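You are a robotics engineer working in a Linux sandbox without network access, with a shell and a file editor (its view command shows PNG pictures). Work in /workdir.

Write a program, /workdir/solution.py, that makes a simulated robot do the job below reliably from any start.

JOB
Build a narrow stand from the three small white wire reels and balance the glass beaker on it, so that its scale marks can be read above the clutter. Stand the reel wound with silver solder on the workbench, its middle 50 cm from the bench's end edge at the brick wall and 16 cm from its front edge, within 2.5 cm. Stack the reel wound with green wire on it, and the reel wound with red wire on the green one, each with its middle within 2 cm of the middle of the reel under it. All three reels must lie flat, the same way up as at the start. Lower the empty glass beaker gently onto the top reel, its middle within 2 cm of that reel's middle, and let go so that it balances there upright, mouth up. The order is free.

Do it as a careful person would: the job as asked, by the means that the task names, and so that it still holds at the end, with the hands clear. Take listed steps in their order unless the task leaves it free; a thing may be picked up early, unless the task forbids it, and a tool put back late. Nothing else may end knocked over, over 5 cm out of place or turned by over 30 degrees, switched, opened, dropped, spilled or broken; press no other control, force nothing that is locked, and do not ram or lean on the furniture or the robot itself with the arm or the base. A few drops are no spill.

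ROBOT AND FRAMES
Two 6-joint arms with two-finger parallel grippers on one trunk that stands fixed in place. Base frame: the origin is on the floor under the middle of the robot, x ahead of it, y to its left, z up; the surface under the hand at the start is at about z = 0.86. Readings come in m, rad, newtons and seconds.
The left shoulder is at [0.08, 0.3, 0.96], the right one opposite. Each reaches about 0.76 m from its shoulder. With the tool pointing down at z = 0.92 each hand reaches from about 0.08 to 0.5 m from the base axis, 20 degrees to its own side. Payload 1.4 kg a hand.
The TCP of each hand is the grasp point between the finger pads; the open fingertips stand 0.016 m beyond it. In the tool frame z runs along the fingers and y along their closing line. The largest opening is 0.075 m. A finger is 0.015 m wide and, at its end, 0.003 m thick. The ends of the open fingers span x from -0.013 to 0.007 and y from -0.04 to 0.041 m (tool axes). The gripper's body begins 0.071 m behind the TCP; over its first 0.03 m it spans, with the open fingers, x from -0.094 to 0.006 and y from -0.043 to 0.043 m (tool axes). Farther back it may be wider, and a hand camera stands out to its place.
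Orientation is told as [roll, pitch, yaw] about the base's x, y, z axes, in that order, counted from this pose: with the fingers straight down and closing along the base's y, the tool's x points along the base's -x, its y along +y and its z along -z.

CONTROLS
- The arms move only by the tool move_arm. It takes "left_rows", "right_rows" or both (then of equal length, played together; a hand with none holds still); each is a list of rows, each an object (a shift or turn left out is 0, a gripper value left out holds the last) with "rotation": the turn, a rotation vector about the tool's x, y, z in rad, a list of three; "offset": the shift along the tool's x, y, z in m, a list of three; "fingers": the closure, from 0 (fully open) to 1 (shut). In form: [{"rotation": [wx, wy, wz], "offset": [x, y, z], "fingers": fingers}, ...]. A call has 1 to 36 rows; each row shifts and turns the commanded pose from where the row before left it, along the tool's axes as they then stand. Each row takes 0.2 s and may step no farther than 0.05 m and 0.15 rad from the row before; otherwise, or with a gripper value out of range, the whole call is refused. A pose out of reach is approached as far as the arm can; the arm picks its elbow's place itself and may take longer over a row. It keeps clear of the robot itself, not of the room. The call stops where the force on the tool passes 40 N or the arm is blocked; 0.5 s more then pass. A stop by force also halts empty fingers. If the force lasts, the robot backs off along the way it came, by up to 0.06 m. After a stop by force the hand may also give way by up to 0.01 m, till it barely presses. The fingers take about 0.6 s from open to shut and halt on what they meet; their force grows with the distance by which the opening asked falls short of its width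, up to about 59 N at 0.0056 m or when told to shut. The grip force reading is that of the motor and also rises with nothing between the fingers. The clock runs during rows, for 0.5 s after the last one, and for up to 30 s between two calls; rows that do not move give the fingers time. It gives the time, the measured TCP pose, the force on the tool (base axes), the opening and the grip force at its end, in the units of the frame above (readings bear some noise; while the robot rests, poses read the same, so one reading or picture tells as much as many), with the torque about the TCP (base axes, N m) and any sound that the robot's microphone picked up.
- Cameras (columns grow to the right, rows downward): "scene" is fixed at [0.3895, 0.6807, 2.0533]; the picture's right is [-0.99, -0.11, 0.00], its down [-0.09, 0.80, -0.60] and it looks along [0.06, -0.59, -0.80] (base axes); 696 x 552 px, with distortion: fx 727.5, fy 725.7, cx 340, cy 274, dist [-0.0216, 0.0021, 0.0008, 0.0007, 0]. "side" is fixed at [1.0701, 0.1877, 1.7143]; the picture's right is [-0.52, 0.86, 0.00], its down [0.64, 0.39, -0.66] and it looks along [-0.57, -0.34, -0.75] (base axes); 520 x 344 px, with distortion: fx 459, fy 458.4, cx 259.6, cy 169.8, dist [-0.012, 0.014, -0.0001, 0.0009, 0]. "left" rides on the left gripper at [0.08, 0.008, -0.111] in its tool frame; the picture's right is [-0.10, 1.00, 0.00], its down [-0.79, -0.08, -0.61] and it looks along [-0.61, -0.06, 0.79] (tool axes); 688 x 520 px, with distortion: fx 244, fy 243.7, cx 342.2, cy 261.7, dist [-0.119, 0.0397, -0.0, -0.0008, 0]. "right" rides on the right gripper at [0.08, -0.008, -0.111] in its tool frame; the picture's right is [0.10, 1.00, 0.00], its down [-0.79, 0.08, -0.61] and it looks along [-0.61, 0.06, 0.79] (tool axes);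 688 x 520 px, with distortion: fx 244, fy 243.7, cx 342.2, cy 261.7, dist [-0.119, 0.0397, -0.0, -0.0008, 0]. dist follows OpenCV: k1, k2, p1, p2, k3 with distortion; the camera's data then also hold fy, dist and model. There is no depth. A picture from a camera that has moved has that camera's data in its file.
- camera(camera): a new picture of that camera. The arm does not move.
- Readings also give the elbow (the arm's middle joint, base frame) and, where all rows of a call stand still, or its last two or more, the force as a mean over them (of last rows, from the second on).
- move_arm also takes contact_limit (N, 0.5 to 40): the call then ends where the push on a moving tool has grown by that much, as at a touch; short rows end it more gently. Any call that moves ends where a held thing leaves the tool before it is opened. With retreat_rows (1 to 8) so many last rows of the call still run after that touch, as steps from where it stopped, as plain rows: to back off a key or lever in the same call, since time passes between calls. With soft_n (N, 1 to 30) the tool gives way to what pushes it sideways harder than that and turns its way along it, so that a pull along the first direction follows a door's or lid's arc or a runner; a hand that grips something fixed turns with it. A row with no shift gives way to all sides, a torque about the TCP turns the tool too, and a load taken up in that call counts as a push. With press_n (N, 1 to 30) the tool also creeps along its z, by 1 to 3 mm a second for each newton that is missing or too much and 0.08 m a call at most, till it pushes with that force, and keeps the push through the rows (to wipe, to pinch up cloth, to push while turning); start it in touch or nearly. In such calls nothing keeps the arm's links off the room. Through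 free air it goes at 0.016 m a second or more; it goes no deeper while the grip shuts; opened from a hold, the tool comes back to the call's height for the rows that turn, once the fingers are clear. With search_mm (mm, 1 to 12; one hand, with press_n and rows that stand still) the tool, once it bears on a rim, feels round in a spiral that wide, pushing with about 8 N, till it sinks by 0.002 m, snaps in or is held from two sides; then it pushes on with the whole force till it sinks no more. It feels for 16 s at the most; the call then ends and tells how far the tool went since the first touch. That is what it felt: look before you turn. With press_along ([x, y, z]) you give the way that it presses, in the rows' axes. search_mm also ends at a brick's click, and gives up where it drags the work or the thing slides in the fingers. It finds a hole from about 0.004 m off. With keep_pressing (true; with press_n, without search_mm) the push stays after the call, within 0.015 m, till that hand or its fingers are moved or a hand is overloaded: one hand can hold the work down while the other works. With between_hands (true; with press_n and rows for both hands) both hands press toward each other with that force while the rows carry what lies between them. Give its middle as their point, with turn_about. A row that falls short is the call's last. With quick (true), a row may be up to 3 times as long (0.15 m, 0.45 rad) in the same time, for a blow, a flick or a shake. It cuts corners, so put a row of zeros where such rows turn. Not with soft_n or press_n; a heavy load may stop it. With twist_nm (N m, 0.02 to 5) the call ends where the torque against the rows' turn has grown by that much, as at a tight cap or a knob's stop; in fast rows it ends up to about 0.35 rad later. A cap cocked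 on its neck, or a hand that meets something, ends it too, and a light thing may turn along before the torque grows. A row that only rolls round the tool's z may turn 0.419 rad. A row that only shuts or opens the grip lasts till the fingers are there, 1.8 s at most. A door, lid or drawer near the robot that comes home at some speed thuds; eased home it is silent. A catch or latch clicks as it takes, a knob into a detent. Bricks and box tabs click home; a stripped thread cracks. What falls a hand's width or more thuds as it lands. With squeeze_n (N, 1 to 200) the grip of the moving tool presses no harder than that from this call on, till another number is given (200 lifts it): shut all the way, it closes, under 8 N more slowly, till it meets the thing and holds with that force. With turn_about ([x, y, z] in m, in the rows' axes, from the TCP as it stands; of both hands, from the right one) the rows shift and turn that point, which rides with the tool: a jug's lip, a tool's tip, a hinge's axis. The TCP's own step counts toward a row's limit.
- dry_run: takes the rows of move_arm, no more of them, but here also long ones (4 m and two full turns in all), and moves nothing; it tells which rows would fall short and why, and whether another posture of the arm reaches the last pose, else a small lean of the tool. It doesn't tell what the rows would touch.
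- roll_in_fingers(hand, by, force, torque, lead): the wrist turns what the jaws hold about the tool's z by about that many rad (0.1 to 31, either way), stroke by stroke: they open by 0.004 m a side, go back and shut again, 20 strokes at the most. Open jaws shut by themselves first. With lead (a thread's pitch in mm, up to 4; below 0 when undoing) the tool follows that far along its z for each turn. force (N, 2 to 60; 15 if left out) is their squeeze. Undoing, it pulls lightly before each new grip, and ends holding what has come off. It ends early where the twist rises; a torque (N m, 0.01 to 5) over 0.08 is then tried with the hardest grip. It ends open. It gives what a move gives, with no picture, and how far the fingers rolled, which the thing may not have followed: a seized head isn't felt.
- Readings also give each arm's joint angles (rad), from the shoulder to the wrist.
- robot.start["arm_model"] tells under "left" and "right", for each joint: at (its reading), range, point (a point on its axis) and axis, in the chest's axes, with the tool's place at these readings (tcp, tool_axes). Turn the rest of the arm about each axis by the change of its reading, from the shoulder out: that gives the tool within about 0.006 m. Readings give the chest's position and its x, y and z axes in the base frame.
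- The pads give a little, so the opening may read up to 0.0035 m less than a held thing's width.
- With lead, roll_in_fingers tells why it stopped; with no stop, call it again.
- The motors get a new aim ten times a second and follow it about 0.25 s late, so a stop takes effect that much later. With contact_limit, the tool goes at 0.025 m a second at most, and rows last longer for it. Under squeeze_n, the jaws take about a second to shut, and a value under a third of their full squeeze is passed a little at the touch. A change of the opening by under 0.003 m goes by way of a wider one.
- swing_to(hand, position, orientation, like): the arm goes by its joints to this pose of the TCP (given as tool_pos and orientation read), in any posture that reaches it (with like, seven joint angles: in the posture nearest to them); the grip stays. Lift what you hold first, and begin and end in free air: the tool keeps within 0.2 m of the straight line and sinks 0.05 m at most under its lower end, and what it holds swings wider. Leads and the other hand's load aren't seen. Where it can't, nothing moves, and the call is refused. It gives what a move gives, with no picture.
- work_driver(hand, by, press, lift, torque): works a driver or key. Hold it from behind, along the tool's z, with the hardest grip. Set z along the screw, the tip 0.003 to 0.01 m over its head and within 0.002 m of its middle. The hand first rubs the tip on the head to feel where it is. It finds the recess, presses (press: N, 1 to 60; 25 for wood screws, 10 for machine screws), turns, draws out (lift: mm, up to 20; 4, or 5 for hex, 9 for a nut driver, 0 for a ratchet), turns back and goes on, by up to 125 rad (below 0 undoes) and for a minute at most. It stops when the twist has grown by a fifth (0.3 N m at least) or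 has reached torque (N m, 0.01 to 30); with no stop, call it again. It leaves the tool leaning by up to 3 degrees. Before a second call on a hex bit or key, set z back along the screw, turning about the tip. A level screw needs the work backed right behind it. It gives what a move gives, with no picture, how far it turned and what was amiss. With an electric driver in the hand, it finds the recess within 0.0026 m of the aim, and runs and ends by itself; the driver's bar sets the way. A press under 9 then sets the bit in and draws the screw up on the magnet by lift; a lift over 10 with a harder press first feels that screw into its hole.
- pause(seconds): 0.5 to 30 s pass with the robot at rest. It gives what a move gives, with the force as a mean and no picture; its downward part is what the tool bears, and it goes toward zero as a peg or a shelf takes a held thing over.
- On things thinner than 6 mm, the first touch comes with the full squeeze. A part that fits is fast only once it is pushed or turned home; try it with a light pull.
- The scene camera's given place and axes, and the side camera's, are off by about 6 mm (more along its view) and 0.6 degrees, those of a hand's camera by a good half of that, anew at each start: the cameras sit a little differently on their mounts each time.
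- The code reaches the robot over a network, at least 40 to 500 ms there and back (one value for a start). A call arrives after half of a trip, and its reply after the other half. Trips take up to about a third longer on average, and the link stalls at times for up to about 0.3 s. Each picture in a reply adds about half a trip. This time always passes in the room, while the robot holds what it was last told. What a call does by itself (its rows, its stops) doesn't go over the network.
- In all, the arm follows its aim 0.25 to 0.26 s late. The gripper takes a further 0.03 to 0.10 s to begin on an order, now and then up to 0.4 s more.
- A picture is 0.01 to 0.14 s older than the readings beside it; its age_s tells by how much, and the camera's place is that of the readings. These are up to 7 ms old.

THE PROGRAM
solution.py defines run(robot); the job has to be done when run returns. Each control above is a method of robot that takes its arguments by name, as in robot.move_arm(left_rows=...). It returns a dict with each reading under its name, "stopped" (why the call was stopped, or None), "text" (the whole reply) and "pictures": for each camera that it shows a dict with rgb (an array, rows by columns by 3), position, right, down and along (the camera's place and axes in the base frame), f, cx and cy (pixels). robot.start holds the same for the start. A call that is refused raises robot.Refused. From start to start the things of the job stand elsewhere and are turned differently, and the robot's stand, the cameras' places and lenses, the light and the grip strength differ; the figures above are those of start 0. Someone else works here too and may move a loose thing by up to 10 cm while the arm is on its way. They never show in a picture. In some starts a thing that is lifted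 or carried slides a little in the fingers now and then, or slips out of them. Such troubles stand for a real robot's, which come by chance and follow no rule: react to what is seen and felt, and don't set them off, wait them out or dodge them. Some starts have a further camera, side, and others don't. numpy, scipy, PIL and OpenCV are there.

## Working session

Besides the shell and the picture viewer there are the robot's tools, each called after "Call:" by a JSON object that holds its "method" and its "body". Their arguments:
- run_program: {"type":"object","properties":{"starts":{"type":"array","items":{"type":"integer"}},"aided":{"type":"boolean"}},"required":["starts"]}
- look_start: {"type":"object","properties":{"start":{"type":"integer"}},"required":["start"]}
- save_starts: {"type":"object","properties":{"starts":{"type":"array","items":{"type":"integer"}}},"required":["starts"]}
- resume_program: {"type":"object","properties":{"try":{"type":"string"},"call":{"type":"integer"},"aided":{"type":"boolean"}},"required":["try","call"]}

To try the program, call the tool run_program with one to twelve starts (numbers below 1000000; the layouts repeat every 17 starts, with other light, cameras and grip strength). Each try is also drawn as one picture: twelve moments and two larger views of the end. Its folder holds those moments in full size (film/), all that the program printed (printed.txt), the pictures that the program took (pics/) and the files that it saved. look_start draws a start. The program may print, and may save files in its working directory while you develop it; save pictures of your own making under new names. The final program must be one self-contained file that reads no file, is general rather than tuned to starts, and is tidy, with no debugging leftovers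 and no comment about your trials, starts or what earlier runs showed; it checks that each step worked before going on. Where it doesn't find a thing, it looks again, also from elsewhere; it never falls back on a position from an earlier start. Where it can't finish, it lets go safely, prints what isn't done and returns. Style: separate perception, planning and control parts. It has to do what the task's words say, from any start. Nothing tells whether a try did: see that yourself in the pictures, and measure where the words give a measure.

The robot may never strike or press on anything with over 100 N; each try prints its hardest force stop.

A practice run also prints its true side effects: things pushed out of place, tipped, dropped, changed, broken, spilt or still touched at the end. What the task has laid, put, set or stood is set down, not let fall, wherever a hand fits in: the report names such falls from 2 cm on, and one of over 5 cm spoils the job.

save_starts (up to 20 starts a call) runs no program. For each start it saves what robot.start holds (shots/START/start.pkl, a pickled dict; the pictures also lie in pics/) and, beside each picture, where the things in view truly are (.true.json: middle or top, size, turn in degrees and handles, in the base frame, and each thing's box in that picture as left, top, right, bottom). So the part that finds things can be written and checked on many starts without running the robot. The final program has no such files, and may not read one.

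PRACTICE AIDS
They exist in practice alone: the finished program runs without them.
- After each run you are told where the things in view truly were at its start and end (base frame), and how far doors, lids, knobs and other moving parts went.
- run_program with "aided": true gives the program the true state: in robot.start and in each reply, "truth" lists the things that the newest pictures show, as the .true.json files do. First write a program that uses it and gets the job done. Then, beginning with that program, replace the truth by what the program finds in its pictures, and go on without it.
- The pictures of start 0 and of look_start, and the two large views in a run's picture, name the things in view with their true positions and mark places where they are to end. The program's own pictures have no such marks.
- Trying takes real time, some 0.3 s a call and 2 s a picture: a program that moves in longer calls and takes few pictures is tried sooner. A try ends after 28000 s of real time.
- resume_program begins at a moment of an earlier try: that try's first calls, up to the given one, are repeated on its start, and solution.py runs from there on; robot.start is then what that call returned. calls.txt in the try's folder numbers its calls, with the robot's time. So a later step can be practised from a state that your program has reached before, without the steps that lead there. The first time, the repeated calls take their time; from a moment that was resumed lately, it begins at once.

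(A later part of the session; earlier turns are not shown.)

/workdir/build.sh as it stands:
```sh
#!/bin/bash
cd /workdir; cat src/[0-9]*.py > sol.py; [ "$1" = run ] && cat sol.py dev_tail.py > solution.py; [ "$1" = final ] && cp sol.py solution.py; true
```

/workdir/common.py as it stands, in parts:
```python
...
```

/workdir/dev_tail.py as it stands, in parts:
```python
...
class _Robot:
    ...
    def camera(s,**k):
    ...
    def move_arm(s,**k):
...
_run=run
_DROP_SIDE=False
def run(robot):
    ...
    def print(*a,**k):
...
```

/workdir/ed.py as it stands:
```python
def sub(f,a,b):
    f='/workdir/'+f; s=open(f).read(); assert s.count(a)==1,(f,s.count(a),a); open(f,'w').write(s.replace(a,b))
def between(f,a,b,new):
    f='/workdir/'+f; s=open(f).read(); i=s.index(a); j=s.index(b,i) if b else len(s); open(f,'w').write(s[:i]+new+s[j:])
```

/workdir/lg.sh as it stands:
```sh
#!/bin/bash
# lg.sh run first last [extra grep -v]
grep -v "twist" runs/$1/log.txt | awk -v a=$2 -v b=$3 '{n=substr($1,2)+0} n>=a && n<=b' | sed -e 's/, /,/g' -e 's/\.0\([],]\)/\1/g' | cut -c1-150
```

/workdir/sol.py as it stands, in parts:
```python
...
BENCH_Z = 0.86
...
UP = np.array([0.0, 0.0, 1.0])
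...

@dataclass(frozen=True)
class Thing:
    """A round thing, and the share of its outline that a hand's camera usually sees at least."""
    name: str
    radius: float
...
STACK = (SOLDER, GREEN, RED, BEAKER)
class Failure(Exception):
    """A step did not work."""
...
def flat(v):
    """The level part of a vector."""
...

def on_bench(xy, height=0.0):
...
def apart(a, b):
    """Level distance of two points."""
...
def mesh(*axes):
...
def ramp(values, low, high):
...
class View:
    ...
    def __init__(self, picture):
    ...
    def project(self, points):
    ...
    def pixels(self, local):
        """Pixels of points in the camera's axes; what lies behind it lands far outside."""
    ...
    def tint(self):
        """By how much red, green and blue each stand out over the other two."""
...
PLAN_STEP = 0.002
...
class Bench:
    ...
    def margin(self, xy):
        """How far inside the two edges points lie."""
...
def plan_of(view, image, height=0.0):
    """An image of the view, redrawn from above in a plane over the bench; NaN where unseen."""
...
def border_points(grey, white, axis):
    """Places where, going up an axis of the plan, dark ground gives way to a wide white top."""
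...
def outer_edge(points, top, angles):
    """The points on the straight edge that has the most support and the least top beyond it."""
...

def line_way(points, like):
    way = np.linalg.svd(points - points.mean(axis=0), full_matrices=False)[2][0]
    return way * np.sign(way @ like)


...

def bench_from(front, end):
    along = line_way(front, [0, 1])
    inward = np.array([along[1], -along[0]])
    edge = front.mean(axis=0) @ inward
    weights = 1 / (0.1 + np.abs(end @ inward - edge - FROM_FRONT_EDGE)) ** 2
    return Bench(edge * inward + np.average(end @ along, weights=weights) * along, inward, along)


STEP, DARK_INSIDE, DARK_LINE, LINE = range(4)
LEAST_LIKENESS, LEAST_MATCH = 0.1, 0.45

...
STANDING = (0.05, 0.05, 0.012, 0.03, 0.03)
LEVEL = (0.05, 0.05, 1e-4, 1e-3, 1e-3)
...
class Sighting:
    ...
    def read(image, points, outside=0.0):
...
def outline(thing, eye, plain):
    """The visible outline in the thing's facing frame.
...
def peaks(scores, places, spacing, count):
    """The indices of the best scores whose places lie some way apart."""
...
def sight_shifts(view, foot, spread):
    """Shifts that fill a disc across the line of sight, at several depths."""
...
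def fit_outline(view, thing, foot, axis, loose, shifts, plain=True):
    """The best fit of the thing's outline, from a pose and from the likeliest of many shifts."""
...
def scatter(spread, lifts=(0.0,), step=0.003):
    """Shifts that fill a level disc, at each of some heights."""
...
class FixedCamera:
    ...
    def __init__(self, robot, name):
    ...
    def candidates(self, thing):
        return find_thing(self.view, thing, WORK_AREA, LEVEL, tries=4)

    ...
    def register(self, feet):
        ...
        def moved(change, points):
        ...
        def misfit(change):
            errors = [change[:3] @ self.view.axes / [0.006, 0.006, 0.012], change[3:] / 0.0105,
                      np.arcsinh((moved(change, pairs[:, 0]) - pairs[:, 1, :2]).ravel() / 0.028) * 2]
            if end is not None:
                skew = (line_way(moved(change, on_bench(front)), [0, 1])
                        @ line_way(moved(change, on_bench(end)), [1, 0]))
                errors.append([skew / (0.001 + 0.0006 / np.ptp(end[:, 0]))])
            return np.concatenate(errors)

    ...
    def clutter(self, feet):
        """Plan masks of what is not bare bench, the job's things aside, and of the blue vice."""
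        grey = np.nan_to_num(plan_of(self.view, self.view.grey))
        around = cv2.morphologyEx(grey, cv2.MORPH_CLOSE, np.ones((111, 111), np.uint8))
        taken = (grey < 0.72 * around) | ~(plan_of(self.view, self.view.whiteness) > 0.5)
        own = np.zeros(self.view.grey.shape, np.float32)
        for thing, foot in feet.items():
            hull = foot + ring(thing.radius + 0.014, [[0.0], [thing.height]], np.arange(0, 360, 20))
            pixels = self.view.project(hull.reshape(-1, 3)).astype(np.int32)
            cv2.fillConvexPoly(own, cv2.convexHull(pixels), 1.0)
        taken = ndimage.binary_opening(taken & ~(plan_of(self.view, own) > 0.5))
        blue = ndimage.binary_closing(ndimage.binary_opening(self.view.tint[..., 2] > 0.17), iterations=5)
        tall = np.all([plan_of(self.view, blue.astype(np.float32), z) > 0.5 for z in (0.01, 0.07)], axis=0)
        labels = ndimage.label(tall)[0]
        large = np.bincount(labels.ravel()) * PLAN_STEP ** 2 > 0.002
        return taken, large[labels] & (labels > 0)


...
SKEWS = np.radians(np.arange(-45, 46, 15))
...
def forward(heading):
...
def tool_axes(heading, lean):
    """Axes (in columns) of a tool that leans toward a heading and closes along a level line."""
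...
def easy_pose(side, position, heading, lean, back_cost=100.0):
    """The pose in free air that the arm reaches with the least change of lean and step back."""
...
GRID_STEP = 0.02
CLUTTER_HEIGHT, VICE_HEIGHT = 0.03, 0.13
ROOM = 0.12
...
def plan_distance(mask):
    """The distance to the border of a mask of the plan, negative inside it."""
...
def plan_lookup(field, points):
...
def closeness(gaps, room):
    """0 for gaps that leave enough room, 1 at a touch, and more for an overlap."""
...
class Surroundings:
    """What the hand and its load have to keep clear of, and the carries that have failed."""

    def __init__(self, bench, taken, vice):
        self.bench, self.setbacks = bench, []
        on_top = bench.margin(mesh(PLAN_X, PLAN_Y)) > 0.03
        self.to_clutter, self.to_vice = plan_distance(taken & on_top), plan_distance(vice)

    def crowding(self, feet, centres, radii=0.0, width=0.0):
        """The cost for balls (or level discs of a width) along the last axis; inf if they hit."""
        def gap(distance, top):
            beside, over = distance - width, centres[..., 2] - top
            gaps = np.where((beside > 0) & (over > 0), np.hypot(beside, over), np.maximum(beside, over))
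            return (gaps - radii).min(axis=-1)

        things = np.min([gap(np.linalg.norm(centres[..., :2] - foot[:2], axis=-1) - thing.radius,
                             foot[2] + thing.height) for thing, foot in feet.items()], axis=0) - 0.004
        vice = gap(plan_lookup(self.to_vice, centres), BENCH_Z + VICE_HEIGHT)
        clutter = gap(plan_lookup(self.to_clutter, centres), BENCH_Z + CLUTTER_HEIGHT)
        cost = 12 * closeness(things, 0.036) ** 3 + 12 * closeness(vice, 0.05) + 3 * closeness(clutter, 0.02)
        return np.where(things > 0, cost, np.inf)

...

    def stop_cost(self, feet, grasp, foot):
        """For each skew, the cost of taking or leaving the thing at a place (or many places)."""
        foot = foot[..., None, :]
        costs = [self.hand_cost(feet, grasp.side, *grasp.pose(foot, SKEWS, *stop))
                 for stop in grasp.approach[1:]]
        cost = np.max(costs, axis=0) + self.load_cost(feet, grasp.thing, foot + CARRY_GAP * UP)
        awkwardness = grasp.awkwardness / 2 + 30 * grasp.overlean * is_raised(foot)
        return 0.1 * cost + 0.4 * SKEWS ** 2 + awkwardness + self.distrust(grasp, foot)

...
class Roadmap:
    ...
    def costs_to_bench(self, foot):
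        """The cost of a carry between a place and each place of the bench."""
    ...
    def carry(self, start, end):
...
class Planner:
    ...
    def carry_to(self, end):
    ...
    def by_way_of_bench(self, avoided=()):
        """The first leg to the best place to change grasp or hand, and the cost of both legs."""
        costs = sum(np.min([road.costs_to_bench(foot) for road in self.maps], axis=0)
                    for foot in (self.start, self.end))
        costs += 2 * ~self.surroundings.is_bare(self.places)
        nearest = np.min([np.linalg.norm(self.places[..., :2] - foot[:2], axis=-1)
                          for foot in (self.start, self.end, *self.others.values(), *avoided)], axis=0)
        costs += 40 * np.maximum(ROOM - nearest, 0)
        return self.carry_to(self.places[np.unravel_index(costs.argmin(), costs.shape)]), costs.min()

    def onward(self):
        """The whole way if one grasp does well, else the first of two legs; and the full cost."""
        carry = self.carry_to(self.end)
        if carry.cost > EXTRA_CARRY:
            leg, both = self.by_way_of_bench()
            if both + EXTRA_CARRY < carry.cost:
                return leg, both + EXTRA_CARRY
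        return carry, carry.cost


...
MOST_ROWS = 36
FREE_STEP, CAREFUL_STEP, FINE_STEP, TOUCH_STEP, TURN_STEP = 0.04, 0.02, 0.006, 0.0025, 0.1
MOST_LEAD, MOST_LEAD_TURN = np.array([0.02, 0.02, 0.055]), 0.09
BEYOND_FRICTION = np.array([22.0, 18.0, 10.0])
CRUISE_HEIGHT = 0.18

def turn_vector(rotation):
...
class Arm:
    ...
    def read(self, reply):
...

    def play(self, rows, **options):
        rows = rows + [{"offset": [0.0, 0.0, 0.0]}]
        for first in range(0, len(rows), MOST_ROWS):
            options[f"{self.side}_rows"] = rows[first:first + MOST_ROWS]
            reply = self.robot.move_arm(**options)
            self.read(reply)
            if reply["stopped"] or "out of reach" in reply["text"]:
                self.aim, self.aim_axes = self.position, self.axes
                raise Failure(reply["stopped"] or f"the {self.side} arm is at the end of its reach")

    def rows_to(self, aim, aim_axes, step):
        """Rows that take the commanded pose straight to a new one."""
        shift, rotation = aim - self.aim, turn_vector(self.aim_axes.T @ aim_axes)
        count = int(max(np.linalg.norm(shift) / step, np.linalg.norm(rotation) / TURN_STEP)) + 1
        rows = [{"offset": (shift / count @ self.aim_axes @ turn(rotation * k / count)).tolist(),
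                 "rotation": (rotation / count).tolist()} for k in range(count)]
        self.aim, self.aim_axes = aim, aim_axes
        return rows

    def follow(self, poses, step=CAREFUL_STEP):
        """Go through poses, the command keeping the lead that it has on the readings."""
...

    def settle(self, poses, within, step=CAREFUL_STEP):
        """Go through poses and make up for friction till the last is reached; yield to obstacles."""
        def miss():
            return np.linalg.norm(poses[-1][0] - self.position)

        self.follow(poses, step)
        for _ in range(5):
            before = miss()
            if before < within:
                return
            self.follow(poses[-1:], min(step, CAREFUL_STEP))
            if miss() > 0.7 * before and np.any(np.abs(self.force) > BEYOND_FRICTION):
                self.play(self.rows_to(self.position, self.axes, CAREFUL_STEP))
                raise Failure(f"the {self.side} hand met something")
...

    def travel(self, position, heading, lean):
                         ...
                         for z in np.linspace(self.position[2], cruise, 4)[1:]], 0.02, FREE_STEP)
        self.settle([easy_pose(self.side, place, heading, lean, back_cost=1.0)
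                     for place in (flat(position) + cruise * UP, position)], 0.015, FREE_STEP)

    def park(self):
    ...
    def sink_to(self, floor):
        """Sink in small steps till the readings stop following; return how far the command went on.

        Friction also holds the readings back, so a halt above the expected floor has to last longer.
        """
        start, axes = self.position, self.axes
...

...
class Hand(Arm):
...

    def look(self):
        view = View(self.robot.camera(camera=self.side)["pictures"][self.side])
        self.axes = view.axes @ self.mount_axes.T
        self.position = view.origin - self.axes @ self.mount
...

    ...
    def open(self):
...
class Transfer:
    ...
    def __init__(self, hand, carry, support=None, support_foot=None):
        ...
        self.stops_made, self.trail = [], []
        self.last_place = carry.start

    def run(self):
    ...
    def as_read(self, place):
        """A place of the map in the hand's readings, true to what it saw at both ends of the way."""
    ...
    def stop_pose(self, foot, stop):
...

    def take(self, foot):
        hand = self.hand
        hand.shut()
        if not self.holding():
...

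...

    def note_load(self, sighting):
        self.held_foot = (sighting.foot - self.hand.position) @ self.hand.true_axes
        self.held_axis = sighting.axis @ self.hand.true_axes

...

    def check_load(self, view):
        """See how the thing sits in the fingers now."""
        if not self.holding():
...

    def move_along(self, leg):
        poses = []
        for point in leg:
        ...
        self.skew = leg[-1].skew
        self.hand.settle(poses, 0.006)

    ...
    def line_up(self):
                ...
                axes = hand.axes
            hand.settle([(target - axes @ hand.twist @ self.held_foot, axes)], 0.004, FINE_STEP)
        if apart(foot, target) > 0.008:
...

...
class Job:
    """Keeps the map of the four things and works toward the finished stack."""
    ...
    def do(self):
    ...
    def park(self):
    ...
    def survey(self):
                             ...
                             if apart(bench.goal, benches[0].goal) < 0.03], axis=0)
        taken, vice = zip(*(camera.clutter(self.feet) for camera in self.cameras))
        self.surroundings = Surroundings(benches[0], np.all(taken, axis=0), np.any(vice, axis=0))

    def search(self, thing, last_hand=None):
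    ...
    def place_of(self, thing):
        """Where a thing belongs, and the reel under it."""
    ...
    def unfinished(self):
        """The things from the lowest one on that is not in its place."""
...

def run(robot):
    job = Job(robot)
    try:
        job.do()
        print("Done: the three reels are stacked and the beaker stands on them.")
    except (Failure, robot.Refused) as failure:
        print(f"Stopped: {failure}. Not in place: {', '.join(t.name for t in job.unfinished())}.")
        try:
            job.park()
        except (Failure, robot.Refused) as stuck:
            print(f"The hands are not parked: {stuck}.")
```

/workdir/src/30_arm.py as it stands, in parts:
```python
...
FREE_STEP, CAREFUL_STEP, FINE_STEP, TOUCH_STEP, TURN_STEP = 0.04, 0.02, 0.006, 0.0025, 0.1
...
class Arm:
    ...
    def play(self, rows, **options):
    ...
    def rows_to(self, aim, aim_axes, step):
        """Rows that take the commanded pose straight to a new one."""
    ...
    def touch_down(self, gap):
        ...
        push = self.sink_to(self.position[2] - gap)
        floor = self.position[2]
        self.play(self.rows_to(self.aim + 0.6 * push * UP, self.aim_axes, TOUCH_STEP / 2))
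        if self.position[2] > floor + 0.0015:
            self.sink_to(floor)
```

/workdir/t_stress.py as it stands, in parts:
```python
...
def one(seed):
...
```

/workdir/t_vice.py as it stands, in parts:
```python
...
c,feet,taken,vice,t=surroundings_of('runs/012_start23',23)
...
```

```bash
cd /workdir && python3 - <<'E'
from ed import *
sub('src/30_arm.py','''        floor = self.position[2]
        self.play(self.rows_to(self.aim + 0.6 * push * UP, self.aim_axes, TOUCH_STEP / 2))
''','''        floor, eased = self.position[2], self.aim + 0.6 * push * UP
        rest = (eased, self.aim_axes) if eased[2] > floor else (self.position, self.axes)
        self.play(self.rows_to(*rest, TOUCH_STEP / 2))
''')
E
./lg.sh 018_start123 172 184;  ./lg.sh 018_start121 152 160
```

```text
[172 267]    fit red m0.80 d [0,-0,-0] ax [-0.8,-0.5] err [6,3.3,11.8] z 81.0 tilt 1 F
[172 267]    fit red m0.82 d [0.1,-0,-0.1] ax [-0.7,-0.3] err [6.2,3.3,11.7] z 81.0 tilt 1 H
[173 270]   mv r 8 [608.7,-111.7,985.3] lead [1.8,-3.8,-2.8] [0.2,0.2,-0.2] F [-5.8,-2,-1] w 50.5
[174 271]   mv r 1 [609,-114.3,968.9] lead [0.8,-3.2,-4.4] [-0.1,0.3,-0.2] F [0.7,0.1,0.6] w 50.5
[175 271]    fit red m0.79 d [0,-0,-0] ax [-0.5,-0.4] err [6.6,1.4,9.8] z 82.0 tilt 1 F
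[175 271]    fit red m0.81 d [0.2,-0,-0.2] ax [-0.4,-0.3] err [6.8,1.4,9.6] z 82.0 tilt 1 H
[176 274]   mv r 2 [606.2,-148.2,944.5] lead [4.1,-2.8,17.4] [0.7,-2.3,-0.3] F [5.5,1.6,-1.4] w 50.5
[177 275]   mv r 2 [610.1,-147.9,969] lead [3.6,-2.7,15.1] [0.5,-2,-0.1] F [5.7,2,-0.8] w 50.5
[178 275]    fit red m0.78 d [0,-0,-0] ax [-0.7,-0.3] err [7,-0,10.5] z 81.0 tilt 1 F
[178 275]    fit red m0.79 d [0.2,-0,-0.1] ax [-0.7,-0.1] err [7.2,-0,10.4] z 81.0 tilt 1 H
[178 275] >line_up
[179 275]    fit gre m0.89 d [-1.2,-6.6,9.2] ax [0.2,0.1] err [6.9,-0.8,7.7] z 28.0 tilt 0 
[179 275]    fit red m0.78 d [0,-0,-0] ax [-0.9,-0.4] err [7,-0.1,10.6] z 81.0 tilt 1 F
[179 275]    fit red m0.81 d [0.2,-0,-0.1] ax [-0.9,-0.2] err [7.3,-0.1,10.5] z 81.0 tilt 1 H
[180 278]   mv r 3 [609.3,-154.1,957.1] lead [2.5,-3.1,13.1] [0.5,-1.9,0.4] F [7.3,2.1,1.2] w 50.5
[181 278]    fit gre m0.89 d [-0.1,0.4,0.6] ax [-0.2,0.1] err [7.1,-0.3,8.3] z 28.0 tilt 0 
[181 278]    fit red m0.78 d [0,-0,-0] ax [-0.8,-0.5] err [7,0.8,10.8] z 69.0 tilt 1 F
[181 278]    fit red m0.80 d [0.3,0,-0.2] ax [-0.8,-0.3] err [7.3,0.8,10.7] z 69.0 tilt 1 H
[181 278] >touch_down
[182 281]   mv r 1 [608.8,-154.7,954.6] lead [3,-2.5,13.1] [0.5,-1.9,0.4] F [4.3,2.1,-0.5] w 50.5
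[183 282]   mv r 1 [609.2,-154.3,953.6] lead [3.2,-2.1,11.6] [0.5,-1.7,0.4] F [5,1.9,0.3] w 50.5
[184 283]   mv r 1 [609.2,-154.3,953.4] lead [3.3,-1.7,9.3] [0.6,-1.5,0.2] F [3,1.2,-1] w 50.5
[152 245]   mv r 1 [613.7,-69.5,956.6] lead [1.6,-0.1,0.2] [0.2,-0.4,0.1] F [-4.3,-2.2,0] w 51.0
[153 245]    fit red m0.61 d [-0,0,-0] ax [2.7,1.5] err [6,-1.3,-6.7] z 85.0 tilt 1 F
[153 245]    fit red m0.71 d [5.5,2.5,-0.1] ax [2.8,0.6] err [11.5,1.2,-6.7] z 85.0 tilt 1 H
[154 247]   mv r 2 [623.7,-95.8,955.3] lead [0.7,-0.2,-1.6] [-0,-0.5,0.1] F [-3.3,-0.1,-0.6] w 51.0
[155 247]    fit red m0.50 d [-0,-0,-0] ax [3,1.3] err [4.8,-1.6,-7.3] z 84.0 tilt 0 F
[155 247]    fit red m0.60 d [6.7,2.8,-0.3] ax [3.3,1] err [11.5,1.2,-7.6] z 84.0 tilt 0 H
[155 247] >line_up
[156 247]    fit gre m0.91 d [-3.8,-1.2,3] ax [0.7,0] err [8.1,-0.6,-6.8] z 28.0 tilt 0 
[156 247]    fit red m0.49 d [-0,0,-0] ax [2.3,1.3] err [5,-1.6,-7.5] z 84.0 tilt 0 F
[156 247]    fit red m0.60 d [6.6,2.8,-0.2] ax [2.6,1] err [11.6,1.2,-7.7] z 84.0 tilt 0 H
[157 250]   mv r 3 [619,-96.8,930.1] lead [0.6,-0.6,10.4] [0.8,-1.7,0.1] F [6.4,1.8,0.9] w 51.0
[158 252]   mv r 2 [618.6,-97.4,940.2] lead [2.1,-0.5,12] [0.7,-1.7,0.2] F [5.6,2.9,0.2] w 51.0
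[159 252]    fit gre m0.93 d [0.9,-0,0.5] ax [0.1,0.2] err [9.9,-0.6,-6.5] z 28.0 tilt 0 
[159 252]    fit red m0.51 d [-0,-0,-0] ax [0,-0.3] err [6.7,-0.9,-5.6] z 67.0 tilt 3 F
[159 252]    fit red m0.57 d [6.8,2.9,0.1] ax [0.3,-0.6] err [13.4,1.9,-5.6] z 67.0 tilt 3 H
[159 252] >touch_down
[160 254]   mv r 1 [618.5,-97.7,939.1] lead [2.2,-0.2,10.6] [0.7,-1.7,0.2] F [5.6,1.4,-0.5] w 51.0
```

```bash
cd /workdir && python3 - <<'E'
from ed import *
sub('src/30_arm.py','''    def settle(self, poses, within, step=CAREFUL_STEP):
        """Go through poses and make up for friction till the last is reached; yield to obstacles."""
        def miss():
            return np.linalg.norm(poses[-1][0] - self.position)

        self.follow(poses, step)
''','''    def settle(self, poses, within, step=CAREFUL_STEP, lift=0.0):
        """Go through poses, aiming high by a lift, then correct till the last one is reached."""
        def miss():
            return np.linalg.norm(poses[-1][0] - self.position)

        self.follow([(position + lift * UP, axes) for position, axes in poses], step)
''')
sub('src/32_transfer.py','''    def move_along(self, leg):
''','''    def steer(self, poses, within, step):
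        """Move the load, allowing for the sag that friction hides now and may let loose."""
        sag = self.hand.aim[2] - self.hand.position[2]
        self.most_sag = max(self.most_sag, sag)
        self.hand.settle(poses, within, step, lift=np.clip(self.most_sag - sag - 0.005, 0, 0.016))

    def move_along(self, leg):
''')
sub('src/32_transfer.py','self.hand.settle(poses, 0.006)','self.steer(poses, 0.006, CAREFUL_STEP)')
sub('src/32_transfer.py','            hand.settle([(target - axes','            self.steer([(target - axes')
sub('src/32_transfer.py','''        self.last_place = carry.start
''','''        self.last_place, self.most_sag = carry.start, 0.0
''')
E
awk '{ if (length($0)>100) c++ } END {print c}' sol.py; ./build.sh run; awk 'length($0)>100 {print FILENAME":"FNR": "length($0)": "$0}' src/*.py
```

```text
46
src/10_view.py:91: 102:         """The doubled angle of the edges' normals, as a vector that is short where they are faint."""
src/11_bench.py:71: 101:     front = outer_edge(border_points(grey, white, 0), top[::4], np.radians(np.arange(-20, 20, 0.25)))
src/12_things.py:132: 101:     return np.concatenate(points), np.concatenate(ways), *(np.repeat(edge, counts) for edge in edges)
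src/12_things.py:146: 104:     answer = np.nan_to_num(np.choose(kinds[:, None], [np.abs(rise), rise, dip, np.maximum(dip, ridge)]))
src/12_things.py:227: 107:     likeliest = peaks(scores, np.column_stack([view.project(foot + shifts), 2 * sizes]), 2 + sizes / 15, 8)
src/12_things.py:268: 101:         shifts = sight_shifts(view, foot, 0.014) if loose is STANDING else scatter(0.012, step=0.002)
src/12_things.py:292: 102:     finger = pixels[(labels == votes[1:].argmax() + 1) & (np.linalg.norm(pixels - tip, axis=-1) < 40)]
src/13_fixed.py:1: 101: WORK_AREA = on_bench(mesh(np.arange(0.28, 0.82, 0.003), np.arange(-0.6, 0.46, 0.003))).reshape(-1, 3)
src/13_fixed.py:37: 101:                       np.arcsinh((moved(change, pairs[:, 0]) - pairs[:, 1, :2]).ravel() / 0.028) * 2]
src/13_fixed.py:61: 106:         blue = ndimage.binary_closing(ndimage.binary_opening(self.view.tint[..., 2] > 0.17), iterations=5)
src/13_fixed.py:62: 107:         tall = np.all([plan_of(self.view, blue.astype(np.float32), z) > 0.5 for z in (0.01, 0.07)], axis=0)
src/20_reach.py:32: 102:     along, across = np.broadcast_arrays(np.sin(lean) * ahead - np.cos(lean) * UP, np.cross(UP, ahead))
src/20_reach.py:37: 102:     """The distance from shoulder to wrist that a pose takes, sag allowed for; inf if out of reach."""
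src/20_reach.py:54: 102:     backs, changes = mesh(np.arange(0, 0.3, 0.01), np.radians(np.arange(-30, 61, 2))).reshape(-1, 2).T
src/20_reach.py:95: 103:         return 2 * (self.lean - np.radians(37 if self.thing.is_reel else 54)) ** 2 + 25 * self.overlean
src/20_reach.py:99: 102:         return foot + (self.height + up) * UP - back * forward(heading), tool_axes(heading, self.lean)
src/21_routes.py:17: 101:     return (ndimage.distance_transform_edt(~mask) - ndimage.distance_transform_edt(mask)) * PLAN_STEP
src/21_routes.py:42: 104:             gaps = np.where((beside > 0) & (over > 0), np.hypot(beside, over), np.maximum(beside, over))
src/21_routes.py:46: 102:                              foot[2] + thing.height) for thing, foot in feet.items()], axis=0) - 0.004
src/21_routes.py:49: 109:         cost = 12 * closeness(things, 0.036) ** 3 + 12 * closeness(vice, 0.05) + 3 * closeness(clutter, 0.02)
src/21_routes.py:59: 102:         return self.crowding(feet, foot[..., None, :], width=thing.radius) + 8 * ramp(margin, 0.07, 0)
src/21_routes.py:62: 102:         """Whether a thing could be set down at places without meeting clutter or the bench's edge."""
src/21_routes.py:63: 107:         return (plan_lookup(self.to_clutter, places) > 0.045) & (self.bench.margin(places[..., :2]) > 0.07)
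src/21_routes.py:75: 103:         """For each skew, a cost for taking a thing much as it has been taken in vain at that place."""
src/21_routes.py:76: 119:         return sum(np.exp(-((SKEWS - failed.way[0].skew) / 0.35) ** 2 - ((grasp.lean - failed.grasp.lean) / 0.25) ** 2)
src/21_routes.py:78: 119:                    for failed in self.setbacks if (failed.grasp.thing, failed.grasp.side) == (grasp.thing, grasp.side))
src/21_routes.py:150: 101:             costs.append(np.linalg.norm(step) * GRID_STEP * (self.cost[here] + self.cost[there]) / 2)
src/21_routes.py:194: 102:         self.places = on_bench(mesh(np.arange(0.3, 0.8, GRID_STEP), np.arange(-0.54, 0.44, GRID_STEP))
src/21_routes.py:200: 101:         return min((road.carry(self.start, end) for road in self.maps), key=lambda carry: carry.cost)
src/21_routes.py:208: 103:                           for foot in (self.start, self.end, *self.others.values(), *avoided)], axis=0)
src/21_routes.py:210: 101:         return self.carry_to(self.places[np.unravel_index(costs.argmin(), costs.shape)]), costs.min()
src/21_routes.py:228: 101:     """The next carry toward getting a thing to a place; it may first take another out of the way."""
src/30_arm.py:54: 102:         lead_turn = np.clip(turn_vector(self.aim_axes @ self.axes.T), -MOST_LEAD_TURN, MOST_LEAD_TURN)
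src/30_arm.py:79: 104:             now = np.arctan2(-self.axes[0, 1], self.axes[1, 1]), np.arccos(-self.axes[2, 2].clip(-1, 1))
src/30_arm.py:93: 101:         Friction also holds the readings back, so a halt above the expected floor has to last longer.
src/31_hand.py:16: 104:         self.mount, self.mount_axes = (view.origin - self.position) @ self.axes, self.axes.T @ view.axes
src/31_hand.py:65: 104:         sighting = fit_outline(view, thing, foot, UP, STANDING, sight_shifts(view, foot, spread), plain)
src/32_transfer.py:30: 101:         """A place of the map in the hand's readings, true to what it saw at both ends of the way."""
src/32_transfer.py:117: 101:             poses.append((self.as_read(point.place) - axes @ self.hand.twist @ self.held_foot, axes))
src/32_transfer.py:128: 104:             if slide > 0.005 + 0.12 * self.thing.height and apart(leg[-1].place, self.carry.end) > 0.06:
src/32_transfer.py:181: 101:             hand.settle([(self.stop_pose(foot, stop)[0], hand.axes) for stop in stops[:0:-1]], 0.012)
src/40_job.py:98: 105:         spots = sorted((spot for spot in spots if spot is not None), key=lambda spot: apart(spot, place))
src/40_job.py:99: 107:         return np.mean([spot for spot in spots if apart(spot, spots[0]) < 0.02], axis=0) if spots else None
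src/40_job.py:135: 101:             spot = None if thing in doubtful else self.spot(thing, on_bench(self.feet[thing]), 0.015)
src/40_job.py:197: 103:         if thing is STACK[len(self.stack)] and apart(self.feet[thing], self.place_of(thing)[0]) < 0.05:
```

```bash
cd /workdir && python3 - <<'E'
from ed import *
f='src/10_view.py'
sub(f,'''"""The doubled angle of the edges' normals, as a vector that is short where they are faint."""''','''"""The doubled angle of the edges' normals, as a vector that is short at faint edges."""''')
f='src/11_bench.py'
sub(f,'''    front = outer_edge(border_points(grey, white, 0), top[::4], np.radians(np.arange(-20, 20, 0.25)))
''','''    angles = np.radians(np.arange(-20, 20, 0.25))
    front = outer_edge(border_points(grey, white, 0), top[::4], angles)
''')
sub(f,'''def line_way(points, like):
''','''def line_way(points, like):
    """The direction of the line through points, of the two the one nearer to a given one."""
''')
sub(f,'''def bench_from(front, end):
''','''def bench_from(front, end):
    """The square corner that fits points on the two edges, best where the goal is measured from."""
''')
f='src/12_things.py'
sub(f,'''    return np.concatenate(points), np.concatenate(ways), *(np.repeat(edge, counts) for edge in edges)
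''','''    edges = [np.repeat(edge, counts) for edge in edges]
    return np.concatenate(points), np.concatenate(ways), *edges
''')
sub(f,'''    answer = np.nan_to_num(np.choose(kinds[:, None], [np.abs(rise), rise, dip, np.maximum(dip, ridge)]))
''','''    by_kind = [np.abs(rise), rise, dip, np.maximum(dip, ridge)]
    answer = np.nan_to_num(np.choose(kinds[:, None], by_kind))
''')
sub(f,'''    likeliest = peaks(scores, np.column_stack([view.project(foot + shifts), 2 * sizes]), 2 + sizes / 15, 8)
''','''    looks = np.column_stack([view.project(foot + shifts), 2 * sizes])
    likeliest = peaks(scores, looks, 2 + sizes / 15, 8)
''')
sub(f,'''        shifts = sight_shifts(view, foot, 0.014) if loose is STANDING else scatter(0.012, step=0.002)
''','''        shifts = scatter(0.012, step=0.002) if loose is LEVEL else sight_shifts(view, foot, 0.014)
''')
sub(f,'''    finger = pixels[(labels == votes[1:].argmax() + 1) & (np.linalg.norm(pixels - tip, axis=-1) < 40)]
''','''    near = np.linalg.norm(pixels - tip, axis=-1) < 40
    finger = pixels[near & (labels == votes[1:].argmax() + 1)]
''')
sub(f,'''STEP, DARK_INSIDE, DARK_LINE, LINE = range(4)
''','''# The kinds of edge that make up an outline.
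STEP, DARK_INSIDE, DARK_LINE, LINE = range(4)
''')
f='src/13_fixed.py'
sub(f,'''WORK_AREA = on_bench(mesh(np.arange(0.28, 0.82, 0.003), np.arange(-0.6, 0.46, 0.003))).reshape(-1, 3)
''','''WORK_AREA = on_bench(mesh(np.arange(0.28, 0.82, 0.003), np.arange(-0.6, 0.46, 0.003)))
''')
sub(f,'WORK_AREA, LEVEL, tries=4)','WORK_AREA.reshape(-1, 3), LEVEL)')
sub(f,'''            errors = [change[:3] @ self.view.axes / [0.006, 0.006, 0.012], change[3:] / 0.0105,
                      np.arcsinh((moved(change, pairs[:, 0]) - pairs[:, 1, :2]).ravel() / 0.028) * 2]
''','''            misses = moved(change, pairs[:, 0]) - pairs[:, 1, :2]
            errors = [change[:3] @ self.view.axes / [0.006, 0.006, 0.012], change[3:] / 0.0105,
                      2 * np.arcsinh(misses.ravel() / 0.028)]
''')
sub(f,'''        """Plan masks of what is not bare bench, the job's things aside, and of the blue vice."""''','''        """A plan mask of what is not bare bench, the job's things aside."""''')
between(f,'''        taken = ndimage.binary_opening(taken & ~''',None,'''        return ndimage.binary_opening(taken & ~(plan_of(self.view, own) > 0.5))

    def vice(self):
        """A plan mask of the vice: what is large, tall and blue."""
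        blue = ndimage.binary_opening(self.view.tint[..., 2] > 0.17)
        blue = ndimage.binary_closing(blue, iterations=5).astype(np.float32)
        tall = np.all([plan_of(self.view, blue, height) > 0.5 for height in (0.01, 0.07)], axis=0)
        labels = ndimage.label(tall)[0]
        large = np.bincount(labels.ravel()) * PLAN_STEP ** 2 > 0.002
        return large[labels] & (labels > 0)


''')
f='src/20_reach.py'
sub(f,'''    along, across = np.broadcast_arrays(np.sin(lean) * ahead - np.cos(lean) * UP, np.cross(UP, ahead))
''','''    along = np.sin(lean) * ahead - np.cos(lean) * UP
    across = np.broadcast_to(np.cross(UP, ahead), along.shape)
''')
sub(f,'"""The distance from shoulder to wrist that a pose takes, sag allowed for; inf if out of reach."""','"""The distance from shoulder to wrist at a pose, sag allowed for; inf if out of reach."""')
sub(f,'''    backs, changes = mesh(np.arange(0, 0.3, 0.01), np.radians(np.arange(-30, 61, 2))).reshape(-1, 2).T
''','''    choices = mesh(np.arange(0, 0.3, 0.01), np.radians(np.arange(-30, 61, 2)))
    backs, changes = choices.reshape(-1, 2).T
''')
sub(f,'''        return 2 * (self.lean - np.radians(37 if self.thing.is_reel else 54)) ** 2 + 25 * self.overlean
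''','''        best_lean = np.radians(37 if self.thing.is_reel else 54)
        return 2 * (self.lean - best_lean) ** 2 + 25 * self.overlean
''')
sub(f,'''        return foot + (self.height + up) * UP - back * forward(heading), tool_axes(heading, self.lean)
''','''        position = foot + (self.height + up) * UP - back * forward(heading)
        return position, tool_axes(heading, self.lean)
''')
f='src/21_routes.py'
sub(f,'''    return (ndimage.distance_transform_edt(~mask) - ndimage.distance_transform_edt(mask)) * PLAN_STEP
''','''    outside, inside = ndimage.distance_transform_edt(~mask), ndimage.distance_transform_edt(mask)
    return (outside - inside) * PLAN_STEP
''')
between(f,'''            gaps = np.where((beside > 0)''','''        return np.where(things > 0''','''            diagonal = (beside > 0) & (over > 0)
            gaps = np.where(diagonal, np.hypot(beside, over), np.maximum(beside, over))
            return (gaps - radii).min(axis=-1)

        things = [gap(np.linalg.norm(centres[..., :2] - foot[:2], axis=-1) - thing.radius,
                      foot[2] + thing.height) for thing, foot in feet.items()]
        things = np.min(things, axis=0) - 0.004
        vice = gap(plan_lookup(self.to_vice, centres), BENCH_Z + VICE_HEIGHT)
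        clutter = gap(plan_lookup(self.to_clutter, centres), BENCH_Z + CLUTTER_HEIGHT)
        cost = (12 * closeness(things, 0.036) ** 3 + 12 * closeness(vice, 0.05)
                + 3 * closeness(clutter, 0.02))
''')
sub(f,'''        return self.crowding(feet, foot[..., None, :], width=thing.radius) + 8 * ramp(margin, 0.07, 0)
''','''        crowding = self.crowding(feet, foot[..., None, :], width=thing.radius)
        return crowding + 8 * ramp(margin, 0.07, 0)
''')
between(f,'''        """Whether a thing could be set down at places''','''
    def stop_cost''','''        """Whether a thing set down at places would be clear of clutter and the bench's edge."""
        clear = plan_lookup(self.to_clutter, places) > 0.045
        return clear & (self.bench.margin(places[..., :2]) > 0.07)
''')
between(f,'''        """For each skew, a cost for taking a thing much''','''

@dataclass
class Waypoint''','''        """For each skew, a cost for taking a thing much as it was taken in vain at that place."""
        cost = 0.0
        for failed in self.setbacks:
            if (failed.grasp.thing, failed.grasp.side) == (grasp.thing, grasp.side):
                skewed, leaned = SKEWS - failed.way[0].skew, grasp.lean - failed.grasp.lean
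                there = np.linalg.norm(foot - failed.start, axis=-1) < 0.015
                cost = cost + there * np.exp(-(skewed / 0.35) ** 2 - (leaned / 0.25) ** 2)
        return cost
''')
sub(f,'''            costs.append(np.linalg.norm(step) * GRID_STEP * (self.cost[here] + self.cost[there]) / 2)
''','''            length = np.linalg.norm(step) * GRID_STEP
            costs.append(length * (self.cost[here] + self.cost[there]) / 2)
''')
between(f,'''        self.places = on_bench(mesh(np.arange(0.3, 0.8, GRID_STEP)''','''        self.maps''','''        grid = mesh(np.arange(0.3, 0.8, GRID_STEP), np.arange(-0.54, 0.44, GRID_STEP))
        self.places = on_bench(grid + self.start[:2] % GRID_STEP)
''')
sub(f,'''        return min((road.carry(self.start, end) for road in self.maps), key=lambda carry: carry.cost)
''','''        carries = [roadmap.carry(self.start, end) for roadmap in self.maps]
        return min(carries, key=lambda carry: carry.cost)
''')
sub(f,'[road.costs_to_bench(foot) for road in self.maps]','[roadmap.costs_to_bench(foot) for roadmap in self.maps]')
between(f,'''        nearest = np.min([np.linalg.norm(self.places''','''
    def onward''','''        feet = np.array([self.start, self.end, *self.others.values(), *avoided])
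        nearest = np.linalg.norm(self.places[..., None, :2] - feet[:, :2], axis=-1).min(axis=-1)
        costs += 40 * np.maximum(ROOM - nearest, 0)
        return self.carry_to(self.places.reshape(-1, 3)[costs.argmin()]), costs.min()
''')
sub(f,'"""The next carry toward getting a thing to a place; it may first take another out of the way."""','"""The next carry toward getting a thing to a place; it may first put another one aside."""')
f='src/30_arm.py'
sub(f,'''        lead_turn = np.clip(turn_vector(self.aim_axes @ self.axes.T), -MOST_LEAD_TURN, MOST_LEAD_TURN)
''','''        lead_turn = turn_vector(self.aim_axes @ self.axes.T).clip(-MOST_LEAD_TURN, MOST_LEAD_TURN)
''')
between(f,'''            now = np.arctan2(-self.axes[0, 1]''','''        self.settle([easy_pose(self.side, place, heading''','''            heading_now = np.arctan2(-self.axes[0, 1], self.axes[1, 1])
            lean_now = np.arccos(-self.axes[2, 2].clip(-1, 1))
            self.settle([easy_pose(self.side, flat(self.position) + z * UP, heading_now, lean_now)
                         for z in np.linspace(self.position[2], cruise, 4)[1:]], 0.02, FREE_STEP)
''')
sub(f,'''        """Sink in small steps till the readings stop following; return how far the command went on.

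        Friction also holds the readings back, so a halt above the expected floor has to last longer.
''','''        """Sink in small steps till the readings stop following; return how far the command went on.

        Friction also holds the readings back, so a halt above the expected floor must last longer.
''')
between(f,'''    def play(self, rows, **options):''','''
    def rows_to''','''    def play(self, rows, **options):
        """Run rows and come to rest; fail where the arm is stopped or falls short."""
        rows = rows + [{"offset": [0.0, 0.0, 0.0]}]
        for first in range(0, len(rows), MOST_ROWS):
            options[f"{self.side}_rows"] = rows[first:first + MOST_ROWS]
            try:
                reply = self.robot.move_arm(**options)
                self.read(reply)
                trouble = "out of reach" if "out of reach" in reply["text"] else reply["stopped"]
            except self.robot.Refused as refusal:
                trouble = f"refused, {refusal}"
            if trouble:
                self.aim, self.aim_axes = self.position, self.axes
                raise Failure(f"the {self.side} arm did not finish a move ({trouble})")
''')
sub(f,'''BEYOND_FRICTION = np.array([22.0, 18.0, 10.0])
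''','''BEYOND_FRICTION = np.array([22.0, 18.0, 10.0])  # newtons along the base's axes
''')
f='src/31_hand.py'
sub(f,'''        self.mount, self.mount_axes = (view.origin - self.position) @ self.axes, self.axes.T @ view.axes
''','''        self.mount = (view.origin - self.position) @ self.axes
        self.mount_axes = self.axes.T @ view.axes
''')
sub(f,'''        sighting = fit_outline(view, thing, foot, UP, STANDING, sight_shifts(view, foot, spread), plain)
''','''        shifts = sight_shifts(view, foot, spread)
        sighting = fit_outline(view, thing, foot, UP, STANDING, shifts, plain)
''')
sub(f,'''    def look(self):
''','''    def look(self):
        """A new picture, with the camera's pose corrected by what has been learnt."""
''')
f='src/32_transfer.py'
sub(f,'''"""A place of the map in the hand's readings, true to what it saw at both ends of the way."""''','''"""A place of the map in the hand's readings, true to what it saw at the way's two ends."""''')
sub(f,'''            poses.append((self.as_read(point.place) - axes @ self.hand.twist @ self.held_foot, axes))
''','''            poses.append(self.holding_pose(self.as_read(point.place), axes))
''')
sub(f,'''self.steer([(target - axes @ hand.twist @ self.held_foot, axes)], 0.004, FINE_STEP)''','''self.steer([self.holding_pose(target, axes)], 0.004, FINE_STEP)''')
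sub(f,'''    def check_load(self, view):
''','''    def holding_pose(self, foot, axes):
        """The pose with given axes in which the load's foot is at a place."""
        return foot - axes @ self.hand.twist @ self.held_foot, axes

    def check_load(self, view):
''')
sub(f,'''            if slide > 0.005 + 0.12 * self.thing.height and apart(leg[-1].place, self.carry.end) > 0.06:
''','''            nearly_there = apart(leg[-1].place, self.carry.end) <= 0.06
            if slide > 0.005 + 0.12 * self.thing.height and not nearly_there:
''')
sub(f,'''            hand.settle([(self.stop_pose(foot, stop)[0], hand.axes) for stop in stops[:0:-1]], 0.012)
''','''            places = [self.stop_pose(foot, stop)[0] for stop in reversed(stops[1:])]
            hand.settle([(place, hand.axes) for place in places], 0.012)
''')
sub(f,'''    def take(self, foot):
''','''    def take(self, foot):
        """Grip the thing and see how it sits in the fingers."""
''')
f='src/40_job.py'
between(f,'''        spots = sorted((spot for spot in spots''','''
    def note''','''        spots = [spot for spot in spots if spot is not None]
        if not spots:
            return None
        nearest = min(spots, key=lambda spot: apart(spot, place))
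        return np.mean([spot for spot in spots if apart(spot, nearest) < 0.02], axis=0)
''')
sub(f,'''            spot = None if thing in doubtful else self.spot(thing, on_bench(self.feet[thing]), 0.015)
''','''            place = on_bench(self.feet[thing])
            spot = None if thing in doubtful else self.spot(thing, place, 0.015)
''')
sub(f,'''        if thing is STACK[len(self.stack)] and apart(self.feet[thing], self.place_of(thing)[0]) < 0.05:
''','''        is_next = thing is STACK[len(self.stack)]
        if is_next and apart(self.feet[thing], self.place_of(thing)[0]) < 0.05:
''')
sub(f,'''        taken, vice = zip(*(camera.clutter(self.feet) for camera in self.cameras))
        self.surroundings = Surroundings(benches[0], np.all(taken, axis=0), np.any(vice, axis=0))
''','''        clutter = np.all([camera.clutter(self.feet) for camera in self.cameras], axis=0)
        vice = np.any([camera.vice() for camera in self.cameras], axis=0)
        self.surroundings = Surroundings(benches[0], clutter, vice)
''')
sub('src/21_routes.py','def __init__(self, bench, taken, vice):','def __init__(self, bench, clutter, vice):')
sub('src/21_routes.py','plan_distance(taken & on_top)','plan_distance(clutter & on_top)')
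between(f,'def run(robot):',None,'''def run(robot):
    job = Job(robot)
    try:
        job.do()
        print("Done: the three reels are stacked and the beaker stands on them.")
    except (Failure, robot.Refused) as failure:
        names = ", ".join(thing.name for thing in job.unfinished())
        print(f"Stopped: {failure}. Not in place: {names or 'nothing, as last seen'}.")
        for hand in job.hands.values():
            try:
                hand.park()
            except Failure as stuck:
                print(f"Not parked: {stuck}.")
''')
E
./build.sh run; awk 'length($0)>100 {print FILENAME":"FNR": "length($0)": "$0}' src/*.py
cat > t_unused.py <<'E'
import ast,collections,re
s=open('sol.py').read(); t=ast.parse(s)
loads=collections.Counter(); defs={}
for n in ast.walk(t):
    if isinstance(n,ast.Name):
        if isinstance(n.ctx,ast.Load): loads[n.id]+=1
        else: defs.setdefault(n.id,n.lineno)
    elif isinstance(n,ast.Attribute):
        if isinstance(n.ctx,ast.Load): loads[n.attr]+=1
        else: defs.setdefault(n.attr,n.lineno)
    elif isinstance(n,(ast.FunctionDef,ast.ClassDef)): defs.setdefault(n.name,n.lineno)
    elif isinstance(n,ast.alias): defs.setdefault(n.asname or n.name,n.lineno)
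print([(k,v) for k,v in defs.items() if not loads[k]])
import builtins
glob={n.name for n in t.body if isinstance(n,(ast.FunctionDef,ast.ClassDef))}|{x.id for n in t.body if isinstance(n,ast.Assign) for x in ast.walk(n) if isinstance(x,ast.Name) and isinstance(x.ctx,ast.Store)}|{a.asname or a.name for n in t.body if isinstance(n,(ast.Import,ast.ImportFrom)) for a in n.names}|set(dir(builtins))
tops=[n for n in t.body if isinstance(n,ast.FunctionDef)]+[m for n in t.body if isinstance(n,ast.ClassDef) for m in n.body if isinstance(m,ast.FunctionDef)]
for f in tops:
    st={x.id for x in ast.walk(f) if isinstance(x,ast.Name) and isinstance(x.ctx,ast.Store)}|{x.arg for x in ast.walk(f) if isinstance(x,ast.arg)}|{x.name for x in ast.walk(f) if isinstance(x,(ast.FunctionDef,ast.ExceptHandler)) and x is not f and x.name}
    ld={x.id for x in ast.walk(f) if isinstance(x,ast.Name) and isinstance(x.ctx,ast.Load)}
    if st-ld-{'_','self'}: print('unused',f.name,st-ld-{'_','self'})
    if ld-st-glob: print('undefined',f.name,ld-st-glob)
E
python3 t_unused.py; cat t_vice.py; head -40 t_stress.py
```

```text
[('_', 485)]
from t_mask import *
c,feet,taken,vice,t=surroundings_of('runs/012_start23',23)
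sur=Surroundings(c.bench,taken,vice); feet[SOLDER]=on_bench([.6,-.05])
for p in [(.505,-.297),(.48,-.30),(.48,-.28),(.55,-.33),(.555,-.38),(.66,-.25),(.675,-.15)]:
    feet[GREEN]=on_bench(p); sur.setbacks=[]; out=[]
    for i in range(3):
        k=plan_carry(sur,feet,GREEN,on_bench([.6,-.05],.028),[])
        out.append(f"{k.grasp.side[0]}{np.degrees(k.grasp.lean):.0f} {np.degrees(k.way[0].skew):.0f}>{np.degrees(k.way[-1].skew):.0f} {k.cost:.1f}"); sur.setbacks.append(k)
    print(p,out)
import sys,time
from common import *
from sol import *
N={'solder reel':SOLDER,'green wire reel':GREEN,'red wire reel':RED,'lab beaker':BEAKER}
def one(seed):
    s=seed%17; rs=np.random.RandomState(seed); d,t=load(s)
    w=t['workbench right end']; g=np.array(w.get('top',w.get('centre')))[:2]+[-.03,.17]
    bench=Bench(g-[.16,.5],np.array([1.,0]),np.array([0,1.]))
    P=mesh(PLAN_X,PLAN_Y)-(g-[.55,-.1]); X,Y=P[...,0],P[...,1]
    taken=((X>.655)&(Y>-.395)&(Y<-.225))|((X>.675)&(Y>-.19)&(Y<-.1))|(X>.76)
    vice=(X>.27)&(X<.47)&(Y>-.55)&(Y<-.39)
    sur=Surroundings(bench,taken|vice,vice)
    feet={N[n]:on_bench(t[n]['centre']) for n in N}; out=[]; when=rs.randint(4); n=0; worst=0; t0=time.time()
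    for k,th in enumerate(STACK):
        end=on_bench(g,.028*k)
        for i in range(6):
            c=plan_carry(sur,feet,th,end,STACK[k+1:]); m=c.grasp.thing; n+=1
            if n-1==when:
                for _ in range(200):
                    p=feet[m]+forward(rs.uniform(0,7))*rs.uniform(.05,.1)
                    if plan_lookup(sur.to_clutter,p)>m.radius+.005 and bench.margin(p[:2])>.04 and all(apart(p,f)>m.radius+o.radius+.01 for o,f in feet.items() if o is not m): break
                feet[m]=p; out.append(f'MOVE {m.name[:3]} {p[:2].round(2)} near {min(apart(p,f) for o,f in feet.items() if o is not m):.3f}'); continue
            worst=max(worst,c.cost)
            out.append(f"{m.name[:3]} {c.grasp.side[0]}{np.degrees(c.grasp.lean):.0f} {c.cost:.1f}"+("" if c.end is end else str(c.end[:2].round(2))))
            if np.isinf(c.cost): return seed,s,worst,n,out
            feet[m]=c.end
            if c.end is end: break
    return seed,s,worst,n,out
if __name__=='__main__':
    from multiprocessing import Pool
    with Pool(2) as p: R=p.map(one,eval(sys.argv[1]),1)
    for r in R:
        if r[2]>3 or r[3]>7: print(r[0],r[1],' | '.join(r[4]))
    print(np.bincount([r[3]-1 for r in R]))
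```

```bash
cd /workdir && for r in runs/01[378]*; do echo -n "$(basename $r):$(ls $r/pics | grep -c side) "; done; echo; for s in shots/*; do ls $s/pics | grep -q side || echo -n "$s "; done; export OMP_NUM_THREADS=1 OPENBLAS_NUM_THREADS=1; timeout 500 python3 t_stress.py "range(17)"
```

```text
013_start100:22 013_start101:18 013_start102:16 013_start103:20 013_start104:16 013_start105:16 013_start106:16 013_start107:16 013_start108:32 013_start109:14 017_start100:20 017_start102:16 017_start108:18 017_start110:14 017_start111:14 017_start112:16 017_start113:14 017_start114:14 017_start115:14 017_start116:14 018_start117:16 018_start118:16 018_start119:18 018_start120:18 018_start121:14 018_start122:14 018_start123:20 018_start124:14 
[ 0  0  0  0 11  5  1]
```

```bash
cd /workdir && sed -i 's/^_DROP_SIDE=False/_DROP_SIDE=True/' dev_tail.py && ./build.sh run && python3 -c "import solution" && grep -c "_DROP_SIDE=True" solution.py
```

```text
1
```

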